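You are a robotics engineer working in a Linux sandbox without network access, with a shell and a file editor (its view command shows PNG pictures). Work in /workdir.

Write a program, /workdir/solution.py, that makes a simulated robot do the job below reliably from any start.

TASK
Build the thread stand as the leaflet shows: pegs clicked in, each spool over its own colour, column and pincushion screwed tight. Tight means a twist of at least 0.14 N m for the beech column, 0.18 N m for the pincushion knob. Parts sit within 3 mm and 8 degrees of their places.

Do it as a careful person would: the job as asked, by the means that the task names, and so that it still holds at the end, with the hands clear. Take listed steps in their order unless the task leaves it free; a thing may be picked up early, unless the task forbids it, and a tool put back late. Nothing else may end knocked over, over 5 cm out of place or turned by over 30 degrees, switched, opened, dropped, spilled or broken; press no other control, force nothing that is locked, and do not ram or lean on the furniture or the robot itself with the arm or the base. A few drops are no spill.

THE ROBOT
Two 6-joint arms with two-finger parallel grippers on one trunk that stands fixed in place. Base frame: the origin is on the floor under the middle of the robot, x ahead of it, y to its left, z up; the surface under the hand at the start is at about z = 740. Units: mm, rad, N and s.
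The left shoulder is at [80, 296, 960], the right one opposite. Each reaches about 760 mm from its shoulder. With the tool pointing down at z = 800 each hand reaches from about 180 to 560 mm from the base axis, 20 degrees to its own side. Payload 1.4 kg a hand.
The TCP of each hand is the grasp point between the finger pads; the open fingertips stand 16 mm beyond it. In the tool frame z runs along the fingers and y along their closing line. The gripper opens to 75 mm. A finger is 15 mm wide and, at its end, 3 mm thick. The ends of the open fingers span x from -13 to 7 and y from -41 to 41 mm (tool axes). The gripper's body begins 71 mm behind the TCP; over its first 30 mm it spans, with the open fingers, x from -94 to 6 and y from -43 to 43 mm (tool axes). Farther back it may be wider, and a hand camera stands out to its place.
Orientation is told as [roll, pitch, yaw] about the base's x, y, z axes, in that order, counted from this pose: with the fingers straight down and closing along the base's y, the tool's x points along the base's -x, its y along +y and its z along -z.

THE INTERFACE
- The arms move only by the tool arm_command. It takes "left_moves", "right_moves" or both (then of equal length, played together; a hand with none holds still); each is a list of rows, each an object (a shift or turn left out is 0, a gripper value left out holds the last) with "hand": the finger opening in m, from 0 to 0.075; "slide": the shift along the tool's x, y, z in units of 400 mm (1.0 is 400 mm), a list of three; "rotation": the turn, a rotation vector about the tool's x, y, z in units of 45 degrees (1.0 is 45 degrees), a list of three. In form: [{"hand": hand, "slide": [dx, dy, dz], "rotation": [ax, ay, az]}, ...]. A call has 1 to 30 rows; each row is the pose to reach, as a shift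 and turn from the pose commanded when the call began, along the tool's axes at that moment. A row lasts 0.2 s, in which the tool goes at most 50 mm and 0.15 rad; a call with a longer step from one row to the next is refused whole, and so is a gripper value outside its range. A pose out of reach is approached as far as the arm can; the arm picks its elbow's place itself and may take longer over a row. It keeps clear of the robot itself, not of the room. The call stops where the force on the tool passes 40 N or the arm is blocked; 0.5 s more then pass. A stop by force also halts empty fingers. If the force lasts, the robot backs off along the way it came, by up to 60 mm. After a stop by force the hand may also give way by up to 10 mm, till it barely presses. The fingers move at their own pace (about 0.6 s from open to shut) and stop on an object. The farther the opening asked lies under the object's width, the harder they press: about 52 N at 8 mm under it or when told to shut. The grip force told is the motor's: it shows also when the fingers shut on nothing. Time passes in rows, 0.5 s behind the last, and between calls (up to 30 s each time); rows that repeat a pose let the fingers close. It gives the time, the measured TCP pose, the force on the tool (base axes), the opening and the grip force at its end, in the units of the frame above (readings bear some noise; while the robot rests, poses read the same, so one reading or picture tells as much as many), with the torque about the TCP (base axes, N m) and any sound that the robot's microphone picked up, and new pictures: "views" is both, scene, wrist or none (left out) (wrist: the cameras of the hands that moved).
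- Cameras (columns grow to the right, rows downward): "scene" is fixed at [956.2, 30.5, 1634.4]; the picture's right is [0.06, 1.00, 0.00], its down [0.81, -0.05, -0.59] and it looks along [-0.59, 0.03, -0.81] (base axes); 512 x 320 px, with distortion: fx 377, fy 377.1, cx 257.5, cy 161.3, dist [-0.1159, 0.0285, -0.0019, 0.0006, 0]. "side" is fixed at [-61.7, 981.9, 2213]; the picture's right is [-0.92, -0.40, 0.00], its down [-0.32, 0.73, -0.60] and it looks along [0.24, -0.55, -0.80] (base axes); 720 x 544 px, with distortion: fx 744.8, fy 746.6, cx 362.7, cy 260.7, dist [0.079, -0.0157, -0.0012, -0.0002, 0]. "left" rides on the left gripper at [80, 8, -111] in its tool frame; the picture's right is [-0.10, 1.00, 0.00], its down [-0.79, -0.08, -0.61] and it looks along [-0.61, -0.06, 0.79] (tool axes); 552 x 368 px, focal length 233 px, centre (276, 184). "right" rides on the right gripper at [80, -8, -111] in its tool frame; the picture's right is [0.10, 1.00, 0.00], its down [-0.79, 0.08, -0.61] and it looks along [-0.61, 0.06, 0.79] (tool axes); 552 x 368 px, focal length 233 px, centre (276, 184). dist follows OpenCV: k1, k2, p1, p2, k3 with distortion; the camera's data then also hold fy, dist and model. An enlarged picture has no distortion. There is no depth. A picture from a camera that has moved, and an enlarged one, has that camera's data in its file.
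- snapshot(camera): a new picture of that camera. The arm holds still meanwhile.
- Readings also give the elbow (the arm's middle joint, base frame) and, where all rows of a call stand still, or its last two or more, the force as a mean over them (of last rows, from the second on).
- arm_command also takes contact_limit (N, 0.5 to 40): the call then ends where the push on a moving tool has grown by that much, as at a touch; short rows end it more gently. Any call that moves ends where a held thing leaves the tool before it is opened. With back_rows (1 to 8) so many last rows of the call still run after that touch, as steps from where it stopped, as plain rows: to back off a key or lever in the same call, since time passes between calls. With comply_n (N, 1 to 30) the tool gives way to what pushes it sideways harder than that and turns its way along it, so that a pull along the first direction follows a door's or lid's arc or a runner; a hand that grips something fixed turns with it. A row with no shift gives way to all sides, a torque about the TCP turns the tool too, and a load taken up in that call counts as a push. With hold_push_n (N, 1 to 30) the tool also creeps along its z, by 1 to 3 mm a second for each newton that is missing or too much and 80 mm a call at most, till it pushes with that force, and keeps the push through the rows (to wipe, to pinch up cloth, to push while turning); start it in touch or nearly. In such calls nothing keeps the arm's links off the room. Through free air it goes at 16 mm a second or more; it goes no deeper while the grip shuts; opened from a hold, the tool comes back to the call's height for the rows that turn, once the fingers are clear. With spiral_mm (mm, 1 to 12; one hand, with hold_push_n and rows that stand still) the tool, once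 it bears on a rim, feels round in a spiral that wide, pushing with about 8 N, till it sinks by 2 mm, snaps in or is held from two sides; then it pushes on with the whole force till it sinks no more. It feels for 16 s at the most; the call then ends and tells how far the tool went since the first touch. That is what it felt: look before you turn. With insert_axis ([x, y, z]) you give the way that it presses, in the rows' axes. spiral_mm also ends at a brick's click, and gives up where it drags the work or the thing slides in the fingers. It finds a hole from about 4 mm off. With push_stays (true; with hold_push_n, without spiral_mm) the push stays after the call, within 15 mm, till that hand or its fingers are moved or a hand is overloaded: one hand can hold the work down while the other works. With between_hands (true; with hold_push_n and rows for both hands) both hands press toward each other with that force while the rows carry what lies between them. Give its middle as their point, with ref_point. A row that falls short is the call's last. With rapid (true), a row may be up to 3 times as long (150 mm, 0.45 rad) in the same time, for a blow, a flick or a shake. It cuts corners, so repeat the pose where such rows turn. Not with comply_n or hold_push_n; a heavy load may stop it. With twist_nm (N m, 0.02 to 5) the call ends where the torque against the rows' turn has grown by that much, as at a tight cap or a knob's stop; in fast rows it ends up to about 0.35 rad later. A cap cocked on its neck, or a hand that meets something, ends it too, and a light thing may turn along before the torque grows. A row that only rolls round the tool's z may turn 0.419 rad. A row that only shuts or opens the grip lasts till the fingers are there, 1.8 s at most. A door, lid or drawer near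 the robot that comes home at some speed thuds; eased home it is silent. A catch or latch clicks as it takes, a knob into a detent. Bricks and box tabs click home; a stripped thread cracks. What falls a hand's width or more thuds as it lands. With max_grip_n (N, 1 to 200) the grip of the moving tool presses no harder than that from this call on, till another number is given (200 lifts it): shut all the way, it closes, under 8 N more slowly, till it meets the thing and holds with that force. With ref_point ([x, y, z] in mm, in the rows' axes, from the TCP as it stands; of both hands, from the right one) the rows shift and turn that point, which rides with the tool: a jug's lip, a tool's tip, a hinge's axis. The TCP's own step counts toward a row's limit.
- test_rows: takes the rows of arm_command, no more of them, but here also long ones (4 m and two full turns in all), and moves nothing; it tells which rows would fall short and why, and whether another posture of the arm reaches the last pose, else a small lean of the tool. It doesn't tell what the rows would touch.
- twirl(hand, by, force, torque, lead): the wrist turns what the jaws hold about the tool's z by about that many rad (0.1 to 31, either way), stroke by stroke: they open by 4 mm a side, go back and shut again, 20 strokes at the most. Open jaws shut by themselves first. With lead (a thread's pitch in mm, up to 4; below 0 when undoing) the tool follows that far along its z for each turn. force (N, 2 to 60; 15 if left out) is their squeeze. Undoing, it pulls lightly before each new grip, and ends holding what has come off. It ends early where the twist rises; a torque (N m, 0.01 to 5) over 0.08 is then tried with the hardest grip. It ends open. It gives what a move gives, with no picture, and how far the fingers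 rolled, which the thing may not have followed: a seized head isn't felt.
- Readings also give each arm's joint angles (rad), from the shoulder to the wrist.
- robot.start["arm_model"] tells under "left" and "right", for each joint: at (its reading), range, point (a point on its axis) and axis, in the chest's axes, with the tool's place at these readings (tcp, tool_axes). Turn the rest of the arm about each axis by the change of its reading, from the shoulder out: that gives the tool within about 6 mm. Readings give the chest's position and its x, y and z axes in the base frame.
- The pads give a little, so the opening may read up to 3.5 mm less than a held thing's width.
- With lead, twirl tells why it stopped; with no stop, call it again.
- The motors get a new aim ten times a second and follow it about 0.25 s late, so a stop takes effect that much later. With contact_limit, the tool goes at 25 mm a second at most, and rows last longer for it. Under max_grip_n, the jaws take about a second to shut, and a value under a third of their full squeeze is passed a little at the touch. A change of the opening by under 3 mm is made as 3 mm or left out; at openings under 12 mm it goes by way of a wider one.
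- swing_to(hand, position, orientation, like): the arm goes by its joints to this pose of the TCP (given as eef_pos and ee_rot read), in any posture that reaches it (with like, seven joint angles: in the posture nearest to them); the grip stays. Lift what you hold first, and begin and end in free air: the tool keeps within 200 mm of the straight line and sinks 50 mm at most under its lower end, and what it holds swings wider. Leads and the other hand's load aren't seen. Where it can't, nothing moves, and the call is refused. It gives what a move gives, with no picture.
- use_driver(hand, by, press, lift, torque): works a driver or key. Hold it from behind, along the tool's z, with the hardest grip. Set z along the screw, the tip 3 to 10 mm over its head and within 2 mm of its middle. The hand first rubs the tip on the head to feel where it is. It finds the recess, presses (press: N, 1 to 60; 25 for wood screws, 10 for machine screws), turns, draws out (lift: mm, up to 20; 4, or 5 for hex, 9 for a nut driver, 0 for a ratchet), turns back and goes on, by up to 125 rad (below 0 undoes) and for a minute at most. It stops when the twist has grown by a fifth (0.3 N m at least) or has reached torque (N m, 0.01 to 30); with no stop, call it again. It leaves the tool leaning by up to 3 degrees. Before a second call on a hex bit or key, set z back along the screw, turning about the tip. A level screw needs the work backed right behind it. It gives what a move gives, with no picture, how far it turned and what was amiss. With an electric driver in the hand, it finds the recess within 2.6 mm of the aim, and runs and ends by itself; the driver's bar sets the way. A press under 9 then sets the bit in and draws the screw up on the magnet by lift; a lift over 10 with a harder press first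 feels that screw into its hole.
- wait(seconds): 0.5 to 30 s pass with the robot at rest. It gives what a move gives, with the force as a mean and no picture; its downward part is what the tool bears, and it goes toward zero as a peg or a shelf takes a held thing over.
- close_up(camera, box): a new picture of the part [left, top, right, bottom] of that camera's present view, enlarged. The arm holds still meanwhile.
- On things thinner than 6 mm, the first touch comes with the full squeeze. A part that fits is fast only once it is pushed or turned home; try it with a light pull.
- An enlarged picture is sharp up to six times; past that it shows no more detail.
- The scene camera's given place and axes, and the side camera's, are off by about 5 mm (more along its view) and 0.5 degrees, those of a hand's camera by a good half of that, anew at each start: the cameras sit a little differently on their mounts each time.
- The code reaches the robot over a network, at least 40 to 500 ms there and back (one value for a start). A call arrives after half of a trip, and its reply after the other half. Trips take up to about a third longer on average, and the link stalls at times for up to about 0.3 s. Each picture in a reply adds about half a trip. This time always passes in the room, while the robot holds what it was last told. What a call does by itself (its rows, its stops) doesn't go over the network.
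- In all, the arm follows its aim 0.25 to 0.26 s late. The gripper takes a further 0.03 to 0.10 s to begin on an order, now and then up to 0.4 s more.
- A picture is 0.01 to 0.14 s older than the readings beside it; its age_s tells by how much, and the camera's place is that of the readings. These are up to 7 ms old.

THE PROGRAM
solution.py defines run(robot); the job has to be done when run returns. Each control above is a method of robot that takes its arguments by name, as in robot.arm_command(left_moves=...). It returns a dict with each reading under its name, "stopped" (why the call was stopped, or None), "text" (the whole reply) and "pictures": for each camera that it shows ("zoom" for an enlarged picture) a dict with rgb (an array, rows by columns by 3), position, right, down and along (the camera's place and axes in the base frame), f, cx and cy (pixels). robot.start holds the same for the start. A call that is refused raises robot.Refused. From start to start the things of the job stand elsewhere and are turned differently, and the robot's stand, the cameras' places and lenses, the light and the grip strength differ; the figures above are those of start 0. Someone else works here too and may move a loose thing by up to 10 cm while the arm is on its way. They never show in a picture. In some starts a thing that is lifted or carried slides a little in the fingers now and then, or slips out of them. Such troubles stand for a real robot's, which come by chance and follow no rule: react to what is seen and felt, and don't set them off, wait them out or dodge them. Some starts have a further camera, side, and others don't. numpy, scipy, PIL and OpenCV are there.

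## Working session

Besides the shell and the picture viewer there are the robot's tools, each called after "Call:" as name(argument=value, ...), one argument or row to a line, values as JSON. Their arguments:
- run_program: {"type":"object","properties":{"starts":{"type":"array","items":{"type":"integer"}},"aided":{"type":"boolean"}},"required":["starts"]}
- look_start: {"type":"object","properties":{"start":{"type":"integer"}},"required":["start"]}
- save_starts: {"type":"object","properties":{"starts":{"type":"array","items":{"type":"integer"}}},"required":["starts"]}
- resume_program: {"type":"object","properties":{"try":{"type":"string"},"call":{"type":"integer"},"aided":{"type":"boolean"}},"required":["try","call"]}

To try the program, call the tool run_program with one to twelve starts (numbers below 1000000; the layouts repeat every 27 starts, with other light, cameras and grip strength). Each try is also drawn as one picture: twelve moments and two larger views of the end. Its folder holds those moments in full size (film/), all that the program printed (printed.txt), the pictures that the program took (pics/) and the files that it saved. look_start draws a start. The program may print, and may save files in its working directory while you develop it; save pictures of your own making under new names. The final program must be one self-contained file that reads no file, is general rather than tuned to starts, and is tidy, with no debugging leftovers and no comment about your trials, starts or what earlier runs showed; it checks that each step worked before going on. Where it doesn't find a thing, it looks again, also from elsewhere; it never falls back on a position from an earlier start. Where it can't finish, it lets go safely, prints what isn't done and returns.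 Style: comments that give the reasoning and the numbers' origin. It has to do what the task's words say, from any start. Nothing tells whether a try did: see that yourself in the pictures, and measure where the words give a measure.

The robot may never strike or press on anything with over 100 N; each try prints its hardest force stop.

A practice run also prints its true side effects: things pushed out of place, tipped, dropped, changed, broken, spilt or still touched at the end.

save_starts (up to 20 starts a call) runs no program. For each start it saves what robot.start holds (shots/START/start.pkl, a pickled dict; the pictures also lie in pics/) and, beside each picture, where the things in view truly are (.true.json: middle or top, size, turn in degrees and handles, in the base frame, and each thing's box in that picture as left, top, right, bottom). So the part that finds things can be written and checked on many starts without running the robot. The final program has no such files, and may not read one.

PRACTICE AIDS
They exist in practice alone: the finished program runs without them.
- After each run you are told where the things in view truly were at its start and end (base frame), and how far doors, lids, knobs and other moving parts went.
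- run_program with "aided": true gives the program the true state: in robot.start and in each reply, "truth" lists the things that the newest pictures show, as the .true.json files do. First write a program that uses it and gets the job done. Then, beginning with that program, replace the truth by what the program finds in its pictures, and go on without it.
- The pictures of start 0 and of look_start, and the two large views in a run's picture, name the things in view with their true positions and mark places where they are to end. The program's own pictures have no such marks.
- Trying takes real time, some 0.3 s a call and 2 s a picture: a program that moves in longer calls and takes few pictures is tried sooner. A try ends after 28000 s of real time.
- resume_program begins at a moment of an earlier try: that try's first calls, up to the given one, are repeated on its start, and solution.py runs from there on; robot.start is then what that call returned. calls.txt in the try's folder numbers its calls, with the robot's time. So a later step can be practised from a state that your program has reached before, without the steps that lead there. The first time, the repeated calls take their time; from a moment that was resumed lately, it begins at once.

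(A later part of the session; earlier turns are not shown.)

```bash
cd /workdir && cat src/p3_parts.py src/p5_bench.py
```

```text
# ---------------------------------------------------------------------------------------- the parts

class Shape:
    """A thing as upright cylinders: rows of x, y, radius, bottom, top, each with its marks.

    The marks say which edges show in a picture: t the top rim, f its far half (a rounded rim shows little
    or no edge on its near side), b the bottom rim, s the two sides, d the outline of a dome. A cylinder
    without height is a hole's mouth or a painted disc.
    """

    def __init__(self, *layers):
        self.solids = np.array([(0, 0, *layer[:3]) for layer in layers], float).reshape(-1, 5)
        self.marks = [layer[3] for layer in layers]

    def plus(self, other, *places):
        """This shape together with a copy of another at each place."""
        whole = Shape()
        whole.solids = np.vstack([self.solids] + [other.solids + (x, y, 0, z, z) for x, y, z in places])
        whole.marks = self.marks + other.marks * len(places)
        return whole

    @classmethod
    def of(cls, things, frame):
        """The shape of several upright things together, in the axes of a frame."""
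        whole = cls()
        whole.solids = np.vstack([Thing(thing.kind, inv(frame) @ thing.pose).solids() for thing in things])
        whole.marks = [marks for thing in things for marks in thing.kind.shape.marks]
        return whole

    @property
    def radius(self):
        return (norm(self.solids[:, :2], axis=1) + self.solids[:, 2]).max()

    @property
    def top(self):
        return self.solids[:, 4].max()

    def rims(self):
        """Points round the top and the bottom of each cylinder."""
        return np.vstack([np.c_[(x, y) + circle(radius, int(radius) + 4), np.full(int(radius) + 4, z)]
                          for x, y, radius, bottom, top in self.solids for z in (bottom, top)])

    def edges(self, eye, step):
        """Points, step apart, on the edges as seen from eye, and the edges' directions there."""
        found = []
        for (x, y, radius, bottom, top), marks in zip(self.solids, self.marks):
            count = max(10, int(2 * np.pi * radius / step))
            ring = np.c_[circle(1.0, count), np.zeros(count)]
            towards = eye - (x, y, bottom)
            for mark, z, arc in (("b", bottom, ring), ("t", top, ring), ("f", top, ring[ring @ towards < radius])):
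                if mark in marks:
                    found.append(((x, y, z) + radius * arc, np.cross(Z, arc)))
            if "s" in marks and norm(towards[:2]) > 1.2 * radius:
                count = max(2, int(0.7 * (top - bottom) / step))
                rise = np.outer((np.arange(count) + 0.5) / count * (top - bottom), Z)
                for side in (1, -1):
                    angle = np.arctan2(towards[1], towards[0]) + side * np.arccos(radius / norm(towards[:2]))
                    foot = np.array([x + radius * np.cos(angle), y + radius * np.sin(angle), bottom])
                    found.append((foot + rise, np.tile(side * Z, (count, 1))))
            if "d" in marks:
                # Scaled to a unit ball, the outline is the circle where the sight lines touch.
                scale = np.array([radius, radius, top - bottom])
                far = norm(towards / scale)
                axes = np.linalg.svd((towards / scale)[None])[2]
                points = towards / scale / far ** 2 + np.sqrt(1 - 1 / far ** 2) * ring[:, :2] @ axes[1:]
                upper = points[:, 2] > 0
                found.append(((x, y, bottom) + points[upper] * scale, np.cross(towards / scale, points[upper]) * scale))
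        directions = np.vstack([directions for _, directions in found])
        return np.vstack([points for points, _ in found]), directions / norm(directions, axis=1)[:, None]


def blocked(points, eye, solids):
    """Which sight lines from the points to eye pass through one of the upright cylinders."""
    solids = solids[solids[:, 4] > solids[:, 3]] + (0, 0, -0.15, 0.15, -0.15)   # no face hides its own rim
    sight = eye - points
    offset = points[:, None, :2] - solids[:, :2]
    flat = (sight[:, :2] ** 2).sum(1)[:, None] + 1e-9
    middle = -(offset * sight[:, None, :2]).sum(2) / flat
    square = middle ** 2 - ((offset ** 2).sum(2) - solids[:, 2] ** 2) / flat
    half = np.sqrt(np.maximum(square, 0))
    low, high = ((solids[:, column] - points[:, 2:]) / (sight[:, 2:] + 1e-9) for column in (3, 4))
    enters = np.maximum(np.maximum(middle - half, np.minimum(low, high)), 0)
    leaves = np.minimum(np.minimum(middle + half, np.maximum(low, high)), 1)
    return (enters < leaves).any(1)


def gap(points, solids):
    """The least distance from a cloud of points (or from each of a stack of clouds) to the cylinders."""
    least = np.full(points.shape[:-2], 1000.0)
    for x, y, radius, bottom, top in solids:
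        beside = np.hypot(points[..., 0] - x, points[..., 1] - y) - radius
        beyond = np.maximum(points[..., 2] - top, bottom - points[..., 2])
        distance = np.hypot(np.maximum(beside, 0), np.maximum(beyond, 0)) + np.minimum(np.maximum(beside, beyond), 0)
        least = np.minimum(least, distance.min(-1))
    return least


class Kind:
    """What is the same for all things of one sort."""

    def __init__(self, name, shape, count, width=0.0, hold=0.0, lead=0.0, drop=0.0, twist=0.0,
                 foot=743.0, sides=0, band=None, reversible=False):
        self.name, self.shape, self.count = name, shape, count
        self.width, self.hold = width, hold      # across where it is gripped; how high the pads take it
        self.lead, self.drop = lead, drop        # how high over its seat it meets its pin, and is let go
        self.reach = shape.top - hold + 19       # how far the fingers go down round it
        self.twist = twist                       # what counts as tight, if it is screwed on
        self.foot = foot                         # the height in the room at which it stands
        self.sides = sides                       # in how many positions it looks alike; 0 for round things
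        self.band = band                         # radius, bottom and top of its coloured part
        self.reversible = reversible             # either end may be up

    def least_turn(self, angle):
        """The least turn that looks the same on it as this one."""
        return np.angle(np.exp(1j * self.sides * angle)) / max(self.sides, 1)

    def attitudes(self, tilts):
        """Its poses on the ground at the origin, tilted by these angles towards all sides."""
        spins = about(Z, np.arange(0, 2 * np.pi / self.sides, 0.5) if self.sides else np.zeros(1))
        poses = []
        for tilt in tilts:
            ways = np.arange(0, 2 * np.pi if tilt else 0.1, np.pi / (6 if self.shape.top < 30 else 12))
            if self.reversible and tilt == np.pi / 2:
                ways = ways[ways < np.pi - 0.01]
            if self is PEG and tilt == np.pi / 2:
                tilt += np.arctan((9 - 3.5) / 48)            # a peg lies on its collar and its tip
            pose = about(Y, tilt) @ shift(-self.shape.top / 2 * Z)
            pose[2, 3] -= carry(pose, self.shape.rims())[:, 2].min()
            poses.extend((about(Z, ways)[:, None] @ pose @ spins).reshape(-1, 4, 4))
        return np.array(poses)


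class Thing:
    """A thing stands by itself or rides on a host: an arm, or the part that it is mounted on."""

    def __init__(self, kind, pose, colour=None):
        self.kind, self.colour = kind, colour
        self.host, self.own = None, pose          # own is the pose in the host's axes
        self.home = None                          # where it belongs in those axes, once it is mounted
        self.slots = None                         # its place among the calibration's unknowns
        self.failed = []                          # the closing lines of the grips that didn't get it

    def __str__(self):
        return f"{self.colour} {self.kind.name}" if self.colour else self.kind.name

    @property
    def pose(self):
        return self.own if self.host is None else self.host.pose @ self.own

    @pose.setter
    def pose(self, pose):
        self.own = pose if self.host is None else inv(self.host.pose) @ pose

    def attach(self, host):
        pose, self.host, self.slots = self.pose, host, None
        self.pose = pose

    @property
    def mounted(self):
        return isinstance(self.host, Thing)

    @property
    def place(self):
        return self.pose[:3, 3]

    @property
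    def middle(self):
        return carry(self.pose, self.kind.shape.top / 2 * Z[None])[0]

    @property
    def ground(self):
        """The point under its middle, as high as its lowest."""
        return np.r_[self.middle[:2], carry(self.pose, self.kind.shape.rims())[:, 2].min()]

    @property
    def upright(self):
        return tilt_of(self.pose) < 0.1

    def solids(self):
        """Its cylinders in the room; a thing that lies is covered by a row of upright ones."""
        solids, pose, bulge = self.kind.shape.solids, self.pose, 0
        if not self.upright:
            solids = np.array([(x, y, radius, z, z) for x, y, radius, bottom, top in solids
                               for z in np.linspace(bottom, top, int((top - bottom) / max(radius, 4)) + 2)])
            bulge = solids[:, 2] * np.sin(tilt_of(pose))
        low, high = (carry(pose, solids[:, [0, 1, column]]) for column in (3, 4))
        return np.c_[low[:, :2], solids[:, 2], low[:, 2] - bulge, high[:, 2] + bulge]


# The sizes were measured in close pictures from several sides. A part's origin is the middle of its
# foot; the base's is the middle of its top face.
TABLE, TRAY, RIM = 740.0, 744.0, 760.0     # the heights of the table, and of a tray's floor and rim
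HOME = 3.0                                 # a part that stands less than this above its seat is home
WORK_AREA = ((160, 760), (-660, 660))      # in x and y: as far as the arms reach on the table
# The discs' and threads' colours in the hand cameras, as logarithms of red and of blue over green.
HUES = {"red": (0.97, -0.27), "yellow": (0.22, -1.05), "green": (-0.3, -0.41), "blue": (-0.36, 0.3), "white": (0.02, -0.03)}
SOCKETS = np.c_[circle(62.0, 5), np.zeros(5)]
SHELF_PINS = np.c_[circle(35.0, 3), np.zeros(3)]

BASE = Kind("base", Shape((89.8, -22.4, -4.2, "b"), (86, -4.2, -0.4, "t"),
                          (15.8, -0.4, 3.1, "bt"), (3, 3.1, 17.7, "s"))
            .plus(Shape((21.5, 0, 0, "t"), (8.8, 0, 12.3, "bts"), (4.05, 12.1, 12.1, "t")), *SOCKETS),
            1, foot=762.6, sides=5)
COLUMN = Kind("column", Shape((13.5, 0, 8, "bs"), (13.5, 8, 62.6, "bs"), (13.5, 62.6, 70.6, "bts"),
                              (2.85, 70.6, 102.5, "bs"), (1.85, 102.5, 104.5, "t")),
              1, width=27.0, hold=42.0, lead=14.4, drop=4.5, twist=0.14)
PEG = Kind("peg", Shape((4, 0, 11.1, ""), (8.92, 11.1, 18.7, "bfs"), (4, 18.7, 64, "s"), (2.43, 64, 67.2, "tf")),
           5, width=8.0, hold=30.0, lead=11.0, foot=746.8)
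SPOOL = Kind("spool", Shape((14.95, 0, 3, "bt"), (14.48, 5.8, 37, "bs"), (14.95, 37, 39, "b"),
                            (14.95, 40, 40, "t"), (5.52, 40, 40, "t"), (4.57, 39.05, 39.05, "t")),
             5, width=29.0, hold=25.0, lead=48.2, drop=4.0, band=(14.5, 9, 33), reversible=True)
SHELF = Kind("shelf", Shape((47, 0, 6.9, "bt"), (11, 6.9, 22, "bts"), (3.8, 22, 22, "t"))
             .plus(Shape((2.57, 6.9, 23, "s"), (1.67, 23, 25.7, "t")), *SHELF_PINS),
             1, width=22.0, hold=17.0, lead=34.0, drop=2.0, sides=3)
BOBBIN = Kind("bobbin", Shape((10.47, 0, 1.05, "bt"), (9.85, 1.05, 11.05, "s"), (10.47, 11.05, 11.45, "b"),
                              (10.47, 12, 12, "t"), (3.9, 12, 12, "t"), (3.25, 11.35, 11.35, "t")),
              3, width=21.0, hold=6.0, lead=18.8, drop=4.0, band=(9.9, 2.5, 8), reversible=True)
THREAD = Shape((10.47, 0, 1.05, "t"), (9.85, 1.05, 11.05, "s"), (10.47, 11.05, 12, "b"))     # that of a bobbin
CUSHION = Kind("pincushion", Shape((12, 0, 3.7, ""), (20, 3.7, 17.8, "bts"), (19, 17.8, 24.7, "b"), (19.4, 21.7, 38.7, "d")),
               1, width=40.0, hold=13.0, lead=12.0, drop=5.5, twist=0.18, band=(19.4, 21, 28))
PARTS = (COLUMN, PEG, SPOOL, SHELF, BOBBIN, CUSHION)


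# ---------------------------------------------------------------------------------------- the hand's bulk
# In the tool's axes, from the robot's description and from pictures of one hand taken by the other.

FINGER_Z = (15.5, 0, -10, -20, -26, -44, -56)
FINGER_FRONT = (-6, -19, -28, -38, -45, -68, -90)
FINGER_BACK = 6.0                                      # this edge is straight
FINGER_THICK = (3, 6, 7.5, 12, 15, 27, 27)
BOXES = (((-94, 10), (-45, 45), (-150, -60)),          # the gripper's body
         ((10, 70), (-10, 10), (-135, -118)),          # the camera's bracket
         ((62, 108), (-30, 30), (-143, -98)))          # the camera


class Fingertips(Shape):
    """The outline of both fingertips as their own camera sees them."""

    CORNERS = np.array([(4.85, 7.15, -10.3), (5, 2.57, 14.85), (4.25, 0.05, 15.05), (-6.2, 0, 14.85), (-20.65, 0, -1.45)])
    radius, top = 20.0, 15.0

    def __init__(self, opening):
        super().__init__()
        corners = self.CORNERS + opening / 2 * Y
        self.lines = [line for side in (corners, corners * (1, -1, 1)) for line in zip(side, side[1:])]

    def edges(self, eye, step):
        counts = [max(3, int(norm(end - start) / step)) for start, end in self.lines]
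        return (np.vstack([np.linspace(*line, 2 * count + 1)[1::2] for line, count in zip(self.lines, counts)]),
                np.repeat([(end - start) / norm(end - start) for start, end in self.lines], counts, axis=0))


def finger_points(opening, step=6.0):
    points = []
    for z in np.linspace(FINGER_Z[0], FINGER_Z[-1], int(72 / step) + 1):
        front, thick = (np.interp(-z, np.negative(FINGER_Z), values) for values in (FINGER_FRONT, FINGER_THICK))
        across = np.linspace(0, thick, int(thick / step / 1.5) + 2) + opening / 2
        layer = grid(np.linspace(FINGER_BACK, front, int((FINGER_BACK - front) / step) + 2), across, [z])
        rim = np.isin(layer[:, 0], (FINGER_BACK, front)) | np.isin(layer[:, 1], across[[0, -1]])
        points.append(layer[rim])
    return np.vstack(points)


def box_points(limits, step=11.0):
    points = grid(*(np.linspace(low, high, int((high - low) / step) + 2) for low, high in limits))
    return points[(points[:, 2] == limits[2][1]) | np.isin(points[:, 0], limits[0])]


@lru_cache(maxsize=32)
def hand_points(opening):
    finger = finger_points(opening)
    return np.vstack([finger, finger * (1, -1, 1), *map(box_points, BOXES)])


def hand_faces(opening):
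    """The faces of the convex pieces that can stand in the hand camera's sight."""
    finger = finger_points(opening, 12.0)
    pieces = [piece * (1, side, 1) for side in (1, -1) for piece in (finger[finger[:, 2] > -21], finger[finger[:, 2] < -19])]
    pieces.append(grid((-94, 12), (-62, 62), (-150, -68)))
    return [np.unique(ConvexHull(piece).equations.round(6), axis=0) for piece in pieces]
< truncated lines 284-345 >
...h the tool come to anything, for each of the tool's poses."""
        cloud = carry(tools, points)
        # The fingertips have to go down to the table; the rest stays above the trays' rims.
        floor = floor + np.interp(points[:, 2], (-10, 10), (8, -15))
        room = np.min([cloud[..., 2] - floor, cloud[..., 0] - self.CHEST, (cloud[..., ::2] - self.LEDGE).max(-1)], (0, -1))
        low, high = cloud.reshape(-1, 3).min(0) - 30, cloud.reshape(-1, 3).max(0) + 30
        near = ((solids[:, :2] + solids[:, 2:3] > low[:2]) & (solids[:, :2] - solids[:, 2:3] < high[:2])).all(1)
        near &= (solids[:, 4] > low[2]) & (solids[:, 4] > solids[:, 3])
        return np.minimum(room, gap(cloud, solids[near]))

    def overhang(self, tools):
        """How far the hand reaches into the leaflet's space at each pose. The leaflet leans back by 30 degrees."""
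        corners = carry(tools, np.vstack([grid(*limits) for limits in BOXES] + [pad(0)]))
        return np.maximum(corners[..., 0] - 0.5 * (corners[..., 2] - TABLE) - self.leaflet, 0).max(-1)

    @staticmethod
    def bulk(arm, opening):
        """Points all over a hand and what it holds, in the tool's axes."""
        points = hand_points(opening)
        return np.vstack([points, carry(arm.held.own, arm.held.kind.shape.rims())]) if arm.held else points

    def park(self, arm):
        self.travel(arm, shift([270, 470 * arm.sign, 980]) @ hand_turn(0.7 * arm.sign, 0))

    def use(self, arm):
        """Gives the space to this arm: the other one goes out to its own side."""
        if self.working is not arm:
            self.park(self.arms[arm is self.arms[0]])
            self.working = arm

    def travel(self, arm, pose, opening=None):
        """Takes the tool up, across and down to a pose, high enough to pass everything by 25 mm."""
        points, solids = self.bulk(arm, max(arm.opening, opening or 0)), self.solids(arm.held)
        ends = np.array([arm.q, arm.joints(pose)])
        # On the way the elbow stays well bent, or else no straighter than at the nearer end.
        bends = np.interp(range(40), (7, 12, 27, 32), np.insert(np.clip(ends[:, ELBOW] - STRAIGHT, 0.18, 0.5), 1, (0.5, 0.5)))
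        ends = unfold(ends)
        heights = np.array([arm.tool()[2, 3], pose[2, 3]])
        ways = []
        for rise in (0, 15, 30, 50, 75, 100, 135, 170):
            tops = ends + np.outer(heights.max() + rise - heights, np.eye(6)[2])
            way = np.vstack([np.linspace(ends[0], tops[0], 8), np.linspace(*tops, 24), np.linspace(tops[1], ends[1], 8)])
            way = np.clip(fold(way, least_bend=bends), LOWEST + 0.05, HIGHEST - 0.05)
            ways.append((self.clearance(arm.tool(way[8:-8]), points, solids, self.floor).min(), way))
            if ways[-1][0] >= 25:
                break
        way = max(ways, key=lambda one: one[0])[1]
        steps = difference(chain(way[1:]), chain(way[:-1]))
        length = np.r_[0, np.cumsum(np.maximum(norm(steps[:, :3], axis=1), 320 * norm(steps[:, 3:], axis=1)) + 1e-6)]
        marks = length[-1] * ease(int(length[-1] / 26) + 4)
        arm.glide(np.array([np.interp(marks, length, angles) for angles in way.T]).T, opening)

    def approach(self, arm, pose, opening=None):
        """Takes a hand to the pose from which it is to go down and work."""
        self.use(arm)
        self.approached = pose
        self.travel(arm, pose, opening)

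    def viewpoint(self, arm, target, distance, yaw=0.0, lean=0.2):
        """The pose nearest to the wished one from which the hand camera has the target in free sight.

        yaw counts from the line between the arm's shoulder and the target.
        """
        options = grid(span(2.1, 0.15), np.arange(-0.5, 0.75, 0.1), distance * np.array([0.85, 1, 1.2, 1.45]))
        outward = target - arm.mount[:3, 3]
        turns = hand_turn(np.arctan2(outward[1], outward[0]) + options[:, 0], options[:, 1])
        tools = shift(target) @ turns @ shift(-np.outer(options[:, 2], self.SIGHT) - arm.lens[:3, 3])
        cost = abs(options[:, 0] - yaw) + 2 * abs(options[:, 1] - lean) + 3 * abs(np.log(options[:, 2] / distance))
        cost[(arm.margin(tools) < 0.05) | (self.overhang(tools) > 0)] = np.inf
        points, solids = self.bulk(arm, arm.WIDEST), self.solids(arm.held)
        for index in np.argsort(cost)[:np.isfinite(cost).sum()]:
            if self.clearance(tools[index], points, solids, self.floor) > 25:
                return tools[index]
        raise Setback(f"the {arm.side} hand can't get a view of {np.round(target)}")

    def face(self, arm, target, distance, yaw=0.0, lean=0.2):
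        """Takes a hand's camera to where it sees a target."""
        self.use(arm)
        self.travel(arm, self.viewpoint(arm, target, distance, yaw, lean), None if arm.held else arm.WIDEST)

    def nearest_arm(self, place):
        return min(self.arms, key=lambda arm: norm(place - arm.mount[:3, 3]) - 60 * (arm is self.working))

    # ---- looking at a thing

    def look(self, arm, thing, around):
        """A picture that holds a thing and so many millimetres round it."""
        shape = thing.kind.shape
        ring = circle(shape.radius + around, 8)
        ends = (shape.solids[:, 3].min() - (0 if thing.upright else around), shape.top + (0 if thing.upright else around))
        return View.take(arm, carry(thing.pose, np.vstack([np.c_[ring, np.full(8, z)] for z in ends])))

    def credible(self, view, kind, sighting):
        """Whether a sighting is good enough to act on. Bobbins and pincushion also have to be pink or red."""
        if kind is BASE:
            # Each part on it adds its own play, so right and wrong fits alike score less as the stand grows.
            return sighting.support > max(0.46 - 0.014 * len(self.stand), 0.25) and sighting.coverage > 0.08
        if sighting.support < self.CREDIBLE or sighting.coverage < 0.25:
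            return False
        return kind not in (BOBBIN, CUSHION) or reddish(view.band_hue(kind, sighting.pose, None))

    def sight_fingers(self, arm):
        """Ties the camera to the open fingertips; its place on the hand is given only to about 3 mm."""
        view = View.take(arm, carry(arm.pose, grid([0], (-55, 55), (25, -15))))
        view.faces = []
        offsets = grid(span(7, 1.25), span(7, 1.25), span(12, 3)) @ view.camera[:3, :3].T
        sighting = search(view, Fingertips(arm.opening), [view.tool], offsets, spread(5, 0.005), None)
        shown = carry(inv(view.camera) @ sighting.pose, pad(0)[None])
        note("   fingers", arm.side, "%.2f" % sighting.support, carry(inv(view.tool) @ sighting.pose, pad(0)[None]) - pad(0))  #dev
        if sighting.support > 0.6:
            self.calibration.update(arm.slots, lambda errors: (carry(arm.true_lens(errors), shown) - pad(0))[:, 0],
                                    0.4 ** 2 * np.eye(3))

    def sight_base(self, view, radius):
        """Looks for the base, with all that has been mounted on it, within a radius of where it was.

        A narrow search leaves it turned as it was: often little more than its round rim is in the picture.
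        """
        shape, pose = Shape.of(self.stand, self.base.pose), self.base.pose
        step, tilt = 2.5 / sharpness(shape), min(radius / 1000, 0.06)
        return search(view, shape, pose @ about(Z, span(min(radius / 250, np.pi / 5), 0.16)),
                      grid(span(radius, step), span(radius, step), span(radius / 10, 4 * step)),
                      spread((radius / 2, radius / 2, radius / 4), (tilt, tilt, radius / 400)), self.solids(*self.stand), pose)

    def spot_base(self, arm, radius):
        """Measures the base from where the hand is. Returns False if it isn't where it was."""
        view = self.look(arm, self.base, radius)
        sighting = self.sight_base(view, radius)
        seen(view, "base", self.base, sighting)  #dev
        return self.credible(view, BASE, sighting) and self.learn(view, self.base, sighting)

    def spot(self, arm, thing, radius):
        """Measures a loose part from where the hand is. Returns False if it isn't where it was."""
        view, shape = self.look(arm, thing, radius + 4).suited(thing.kind, thing.pose)
        step = 2.5 / sharpness(shape)
        spreads = spread((20, 20, 5), (0.03, 0.03, 0.2) if thing.upright else 0.15)
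        starts = thing.pose @ about(Z, span(0.3, 0.15) if thing.kind.sides else np.zeros(1))
        sighting = search(view, shape, starts, grid(span(radius, step), span(radius, step), [0]), spreads, self.solids(thing))
        seen(view, "spot", thing, sighting)  #dev
        return self.credible(view, thing.kind, sighting) and self.learn(view, thing, sighting)

    def inspect(self, arm, part, high=0.0):
        """Measures a mounted part. It has a millimetre of play on its pin, and may stand up to high mm too high.

        Returns how far it stands above its seat, or None if it doesn't show there.
        """
        view, kind = self.look(arm, part, 6 + high / 2), part.kind
        group = [thing for thing in self.things if part in (thing, thing.host)]     # the shelf goes with its bobbins
        home = part.host.pose @ shift(part.home[:3, 3]) @ about(Z, yaw_of(part.own))
        starts = home @ about(Z, span(np.pi / kind.sides, 0.1) if kind.sides else np.zeros(1))
        ray = (part.middle - view.eye) / norm(part.middle - view.eye)
        sighting = search(view, Shape.of(group, part.pose), starts, grid(span(3, 1), span(3, 1), np.arange(0, high + 1, 1.5)),
                          spread((1, 1, 0.7 + high), (0.02, 0.02, 1)) + np.pad(np.outer(5 * ray, 5 * ray), (0, 3)),
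                          self.solids(*group), home)
        seen(view, "inspect", part, sighting)  #dev
        # The picture leaves the distance in doubt by about 1.5 mm. That the part is on its pin, within
        # 0.6 mm as a rule, narrows this down; and if it is home, its seat's height settles it.
        offset = (sighting.pose - home)[:3, 3]
        likely = offset - ray * (offset[:2] @ ray[:2]) / (ray[:2] @ ray[:2] + (0.6 / 1.5) ** 2)
        if sighting.support < self.CREDIBLE - 0.05 or sighting.coverage < 0.3 or norm(likely[:2]) > 4:
            return None
        if not kind.twist:
            part.pose = shift(-ray * offset[2] / ray[2] if likely[2] < HOME else likely - offset) @ sighting.pose
        return likely[2]

    def gauge(self, arm):
        """Measures how the part sits in the fingers.

        It can slide along its axis and swing about the closing line. A shift across the pads would look
        much like both together, so that is allowed only where nothing else fits. For the same reason
        a new pose has to fit clearly better than the old one.
        """
        part, shape = arm.held, arm.held.kind.shape
        view = self.look(arm, part, 12)
        pose, pivot = part.pose, carry(view.tool, pad(0)[None])[0]
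        along, closing = pose[:3, 2], view.tool[:3, 1]
        across, lever = np.cross(closing, along), pose[:3, 3] - pivot
        old = best = view.reduced(pivot, 4.5).fit(shape, pose, spread(0.01, 0.0001), None, (3,))
        for slides, swings, aside, gain in ((span(3, 1), span(0.05, 0.0125), 0.3, 0.04),
                                            (span(18, 1.5), span(0.6, 0.05), 3.0, 0.18)):
            if best.support + gain < 0.7:
                modes = np.array([np.r_[aside * across, 0, 0, 0], np.r_[0.3 * closing, 0, 0, 0], np.r_[2 * along, 0, 0, 0],
                                  np.r_[0, 0, 0, 0.1 * along], 0.02 * np.r_[np.cross(closing, lever), closing],
                                  0.002 * np.r_[np.cross(across, lever), across]])
                starts = shift(pivot) @ about(closing, swings)[:, None] @ shift(np.outer(slides, along) - pivot) @ pose
                sighting = search(view, shape, starts.reshape(-1, 4, 4), np.zeros((1, 3)), modes.T @ modes, None)
                if sighting.support > best.support + gain and sighting.coverage > 0.7 * old.coverage:
                    best = sighting
        seen(view, "held", part, best)  #dev
        if best.support < 0.25:
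            raise Setback(f"the {part} doesn't show in the fingers")
        part.pose = best.pose

    def learn(self, view, thing, sighting):
        """Takes a thing's pose from a sighting; one that stands upright also corrects the calibration."""
        if tilt_of(sighting.pose) > 0.1 and thing is not self.base:
            thing.pose, thing.slots = sighting.pose if thing.kind.sides else unspun(sighting.pose), None
            return True
        arm, calibration = view.arm, self.calibration
        relative = inv(view.camera) @ sighting.pose
        # The distance comes from the size in the picture, and the models' radii are good to about 0.1 mm.
        ray = sighting.pose[:3, 3] - view.eye
        noise = 4 * sighting.covariance + spread(0.0, 0.3 / thing.kind.shape.radius)
        noise[:3, :3] += np.outer(ray, ray) * (0.12 / thing.kind.shape.radius + 0.001) ** 2

        def misfit(unknowns):
            errors, place = unknowns[:, :-4], unknowns[:, -4:]
            pose = arm.true_tool(errors, view.q) @ arm.true_lens(errors) @ relative
            return difference(pose, shift(place[:, :3]) @ about(Z, place[:, 3]))

        def update():
            return calibration.update(np.r_[arm.slots, thing.slots], misfit, noise + calibration.UNEXPLAINED)

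        if thing.slots is None or not update():
            note("      new slots", thing, thing.slots is None)  #dev
            # A new thing, or one that has been moved: only its height is known. Loose parts stand on
            # the table or a tray, 4 mm apart.
            thing.slots = calibration.enrol([*sighting.pose[:2, 3], thing.kind.foot, yaw_of(sighting.pose)],
                                            [100, 100, 0.3 if thing.kind in (BASE, PEG) else 4, 1])
            if not update():
                note("      REJECTED", thing)  #dev
                thing.slots = None
                if thing is self.base:
                    return False
        for other in self.things:
            if other.slots is not None:
                other.pose = shift(calibration.state[other.slots[:3]]) @ about(Z, calibration.state[other.slots[3]])
        # The next move starts from this very posture, so this sighting counts for more than the filter's
        # mean. The filter only lends it the height and the knowledge that the thing stands level.
        view.refresh()
        pose = view.camera @ relative
        if thing.slots is not None:
            level = shift([*pose[:2, 3], thing.place[2]]) @ about(Z, yaw_of(pose))
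            doubt = np.diag([1.0 + calibration.covariance[thing.slots[2], thing.slots[2]], 0.003 ** 2, 0.003 ** 2])
            pose = displaced(pose, noise[:, 2:5] @ np.linalg.solve(noise[2:5, 2:5] + doubt, difference(level, pose)[2:5]))
        thing.pose = shift(pose[:3, 3]) @ about(Z, yaw_of(pose))
        return True
```

```bash
cd /workdir && tail -90 runs/031_start27/notes.txt | cut -c1-190
```

```text
     #309 inspect shelf sup 0.58 cov 0.97 [ 0.5  0.4 -0.4] [-0.2  0.  -0.2] T(442 81 849 y-32 t0)
   line_up aside 3.3 tilt 0.2 height 5.1
   aimed [-6.2  4. ] 134
PRINT Setback: the bobbin can't be lined up with its seat.
SETBACK the bobbin can't be lined up with its seat call 869 t=1568 real 2926
PLAN bobbin call 871 t=1572 real 2937 [(np.float64(2.2), 'right', None), (np.float64(2.7), 'right', None)]
     #310 held bobbin sup 0.69 cov 0.76 [ 0. -0.  0.] [-0. -0.  0.] T(452 42 901 y-165 t3)
     #311 held bobbin sup 0.69 cov 0.76 [ 0. -0.  0.] [-0. -0.  0.] T(452 51 872 y-138 t1)
     #312 base base sup 0.50 cov 0.72 [ 0.  -0.8 -0.3] [-0.1  0.3 -0.2] T(443 81 760 y92 t0)
     #313 inspect shelf sup 0.52 cov 0.88 [ 0.9  0.5 -0.5] [  0.2   0.1 -19.6] T(442 81 849 y-31 t0)
   line_up aside 7.6 tilt 1.9 height 3.4
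     #314 held bobbin sup 0.66 cov 0.76 [ 0. -0.  0.] [-0. -0.  0.] T(443 42 873 y-138 t1)
     #315 base base sup 0.53 cov 0.72 [-0.1  0.   0.1] [-0.2  0.  -0. ] T(443 81 760 y92 t0)
     #316 inspect shelf sup 0.58 cov 0.77 [ 0.3  0.5 -0.3] [-0.3 -0.  -6.1] T(442 81 849 y-31 t0)
   line_up aside 5.3 tilt 0.4 height 4.7
   aimed [-2.7 -1.4] 90
     #317 held bobbin sup 0.72 cov 0.76 [ 0. -0.  0.] [-0. -0.  0.] T(440 45 871 y-135 t2)
     #318 base base sup 0.53 cov 0.72 [0.4 0.2 0.1] [-0.1  0.  -0.1] T(443 81 760 y92 t0)
     #319 inspect shelf sup 0.62 cov 0.73 [ 0.4  0.4 -0.3] [ 0.1 -0.  11.2] T(442 81 849 y-31 t0)
   line_up aside 12.1 tilt 3.7 height 2.9
     #320 held bobbin sup 0.71 cov 0.76 [ 0. -0.  0.] [-0. -0.  0.] T(449 47 872 y-135 t1)
     #321 base base sup 0.52 cov 0.74 [ 0.8 -0.7  0.1] [-0.1  0.  -0.1] T(443 81 760 y92 t0)
     #322 inspect shelf sup 0.54 cov 0.83 [ 0.3  0.3 -0.2] [ 0.  -0.  -4.9] T(442 81 849 y-31 t0)
   line_up aside 2.6 tilt 0.4 height 3.8
   aimed [-0.7  5. ] 76
     #323 held bobbin sup 0.70 cov 0.76 [ 0. -0.  0.] [-0. -0.  0.] T(449 44 877 y-134 t3)
     #324 base base sup 0.49 cov 0.75 [ 0.7 -0.1  0.2] [-0.1 -0.1 -0. ] T(443 81 760 y92 t0)
     #325 inspect shelf sup 0.54 cov 0.89 [ 0.2  0.3 -0.2] [ 0.  -0.1 15.7] T(442 81 849 y-31 t0)
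   line_up aside 11.2 tilt 3.7 height 9.1
     #326 held bobbin sup 0.68 cov 0.74 [ 0. -0.  0.] [-0. -0.  0.] T(452 44 867 y-133 t1)
     #327 base base sup 0.41 cov 0.75 [-0.6  4.8  3.4] [ 0.6 -0.3  0.3] T(443 81 760 y92 t0)
      new slots base False
     #328 inspect shelf sup 0.56 cov 0.77 [-0.  -0.6  1. ] [  2.9   2.3 -19.1] T(443 80 850 y-31 t3)
   line_up aside 8.4 tilt 1.8 height 1.2
     #329 held bobbin sup 0.67 cov 0.74 [ 0. -0.  0.] [-0. -0.  0.] T(445 47 874 y-133 t1)
     #330 base base sup 0.43 cov 0.72 [-1.  -3.8 -3. ] [ 0.1 -0.2 -0.3] T(443 81 760 y92 t0)
     #331 inspect shelf sup 0.58 cov 0.78 [-0.7 -0.4 -0.3] [-3.3 -1.8  3.5] T(442 81 849 y-31 t0)
   line_up aside 2.4 tilt 1.0 height 5.7
   aimed [-2.3 -0.7] 59
     #332 held bobbin sup 0.69 cov 0.74 [ 0. -0.  0.] [-0. -0.  0.] T(445 46 873 y-132 t2)
     #333 base base sup 0.51 cov 0.74 [ 0.1 -0.7 -0.1] [-0.1  0.1  0. ] T(443 81 760 y92 t0)
     #334 inspect shelf sup 0.59 cov 0.77 [ 0.5  0.4 -0.3] [ 0.   0.2 -1.5] T(442 81 849 y-31 t0)
   line_up aside 1.7 tilt 1.6 height 4.4
   aimed [-1.5  2.1] 58
     #335 held bobbin sup 0.69 cov 0.74 [ 0. -0.  0.] [-0. -0.  0.] T(446 44 873 y-132 t4)
     #336 base base sup 0.51 cov 0.76 [-0.   1.2  0.2] [-0.1 -0.1  0.1] T(443 81 760 y92 t0)
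     #337 inspect shelf sup 0.54 cov 0.83 [ 0.1  0.4 -0.2] [ 0.  -0.2  0.3] T(442 81 849 y-31 t0)
   line_up aside 4.2 tilt 3.3 height 4.8
     #338 held bobbin sup 0.67 cov 0.74 [ 0. -0.  0.] [-0. -0.  0.] T(443 46 870 y-132 t0)
     #339 base base sup 0.51 cov 0.70 [-0.6 -0.8 -0.4] [-0.2  0.1 -0.1] T(443 81 760 y92 t0)
     #340 inspect shelf sup 0.61 cov 0.68 [ 0.5  0.5 -0.4] [-0.2  0.1  0.9] T(442 81 849 y-31 t0)
   line_up aside 4.8 tilt 0.8 height 1.7
PRINT Setback: the bobbin can't be lined up with its seat.
SETBACK the bobbin can't be lined up with its seat call 941 t=1645 real 3102
PLAN bobbin call 943 t=1649 real 3108 [(np.float64(2.3), 'right', None), (np.float64(2.8), 'right', None)]
     #341 held bobbin sup 0.67 cov 0.74 [ 0. -0.  0.] [-0. -0.  0.] T(437 38 892 y-132 t2)
     #342 held bobbin sup 0.73 cov 0.74 [ 0. -0.  0.] [-0. -0.  0.] T(446 46 890 y-66 t2)
     #343 base base sup 0.45 cov 0.77 [-1.9  2.5  0.9] [0.3 0.  0.3] T(443 81 760 y92 t0)
     #344 inspect shelf sup 0.60 cov 0.84 [ 0.  -0.1 -0.3] [ 0.2  0.1 21.2] T(442 81 849 y-31 t0)
   line_up aside 17.9 tilt 3.0 height 21.2
     #345 held bobbin sup 0.69 cov 0.74 [ 0. -0.  0.] [-0. -0.  0.] T(453 53 878 y-66 t1)
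     #346 base base sup 0.47 cov 0.72 [ 3.1 -1.8 -0. ] [-0.  -0.3 -0.3] T(443 81 760 y92 t0)
     #347 inspect shelf sup 0.64 cov 0.66 [-0.4  0.6 -0.3] [ 0.1 -0.2 -0. ] T(442 81 849 y-31 t0)
   line_up aside 9.5 tilt 1.8 height 9.8
     #348 held bobbin sup 0.67 cov 0.74 [ 0. -0.  0.] [-0. -0.  0.] T(457 49 874 y-66 t1)
     #349 base base sup 0.48 cov 0.71 [ 1.  -0.8 -0.2] [-0.1 -0.3  0.1] T(443 81 760 y92 t0)
     #350 inspect shelf sup 0.69 cov 0.58 [-0.2  0.9 -0.5] [-0.2 -0.1 -0.1] T(442 81 849 y-31 t0)
   line_up aside 3.2 tilt 0.7 height 5.6
   aimed [-2.9  6.5] 144
     #351 held bobbin sup 0.81 cov 0.74 [ 0.  -0.1  0. ] [ 0.  -0.5  0.1] T(460 45 867 y-65 t2)
     #352 base base sup 0.43 cov 0.72 [-0.4 -0.6 -0. ] [ 0.1 -0.2 -0.1] T(443 81 760 y92 t0)
     #353 inspect shelf sup 0.68 cov 0.56 [-0.1  1.   0.7] [ 4.6  3.1 -0.4] T(443 80 851 y-32 t6)
   line_up aside 7.0 tilt 2.4 height 1.2
     #354 held bobbin sup 0.80 cov 0.74 [ 0. -0.  0.] [ 0. -0. -0.] T(457 46 869 y-65 t1)
     #355 base base sup 0.44 cov 0.72 [-0.1  0.8  0.2] [ 0.1 -0.1 -0.1] T(443 81 760 y92 t0)
     #356 inspect shelf sup 0.71 cov 0.58 [ 0.6 -1.3 -0.6] [-4.5 -2.9 -0.6] T(442 81 849 y-32 t0)
   line_up aside 4.1 tilt 0.8 height 0.2
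     #357 held bobbin sup 0.77 cov 0.74 [ 0. -0.  0.] [-0. -0.  0.] T(458 47 869 y-65 t1)
     #358 base base sup 0.48 cov 0.71 [ 0.2 -1.4 -0.4] [-0.3 -0.2  0.1] T(443 81 760 y92 t0)
     #359 inspect shelf sup 0.71 cov 0.58 [-0.4  1.4 -0.7] [-0.2 -0.1  0. ] T(442 81 849 y-32 t0)
   line_up aside 2.6 tilt 0.2 height 0.6
     #360 held bobbin sup 0.68 cov 0.74 [ 0.3 -0.   0.3] [ 0.1 -1.   0.1] T(457 45 869 y-58 t0)
     #361 base base sup 0.46 cov 0.71 [ 2.  -0.9  0.1] [-0.1 -0.2 -0.2] T(443 81 760 y92 t0)
     #362 inspect shelf sup 0.68 cov 0.59 [-0.1  1.4 -0.8] [ 0.2 -0.  -2. ] T(443 82 849 y-34 t0)
   line_up aside 3.9 tilt 1.3 height 0.0
     #363 held bobbin sup 0.68 cov 0.74 [-0.  0. -0.] [ 0.  0. -0.] T(458 41 867 y-59 t2)
     #364 base base sup 0.44 cov 0.73 [-1.2  0.8  0. ] [ 0.  -0.2  0.1] T(443 81 760 y92 t0)
     #365 inspect shelf sup 0.67 cov 0.57 [-0.3  1.2  0.9] [ 5.4  1.9 -0.1] T(443 80 851 y-34 t6)
   line_up aside 9.9 tilt 1.1 height 1.1
     #366 held bobbin sup 0.67 cov 0.74 [-0.  0. -0.] [ 0.  0. -0.] T(455 48 867 y-58 t1)
```

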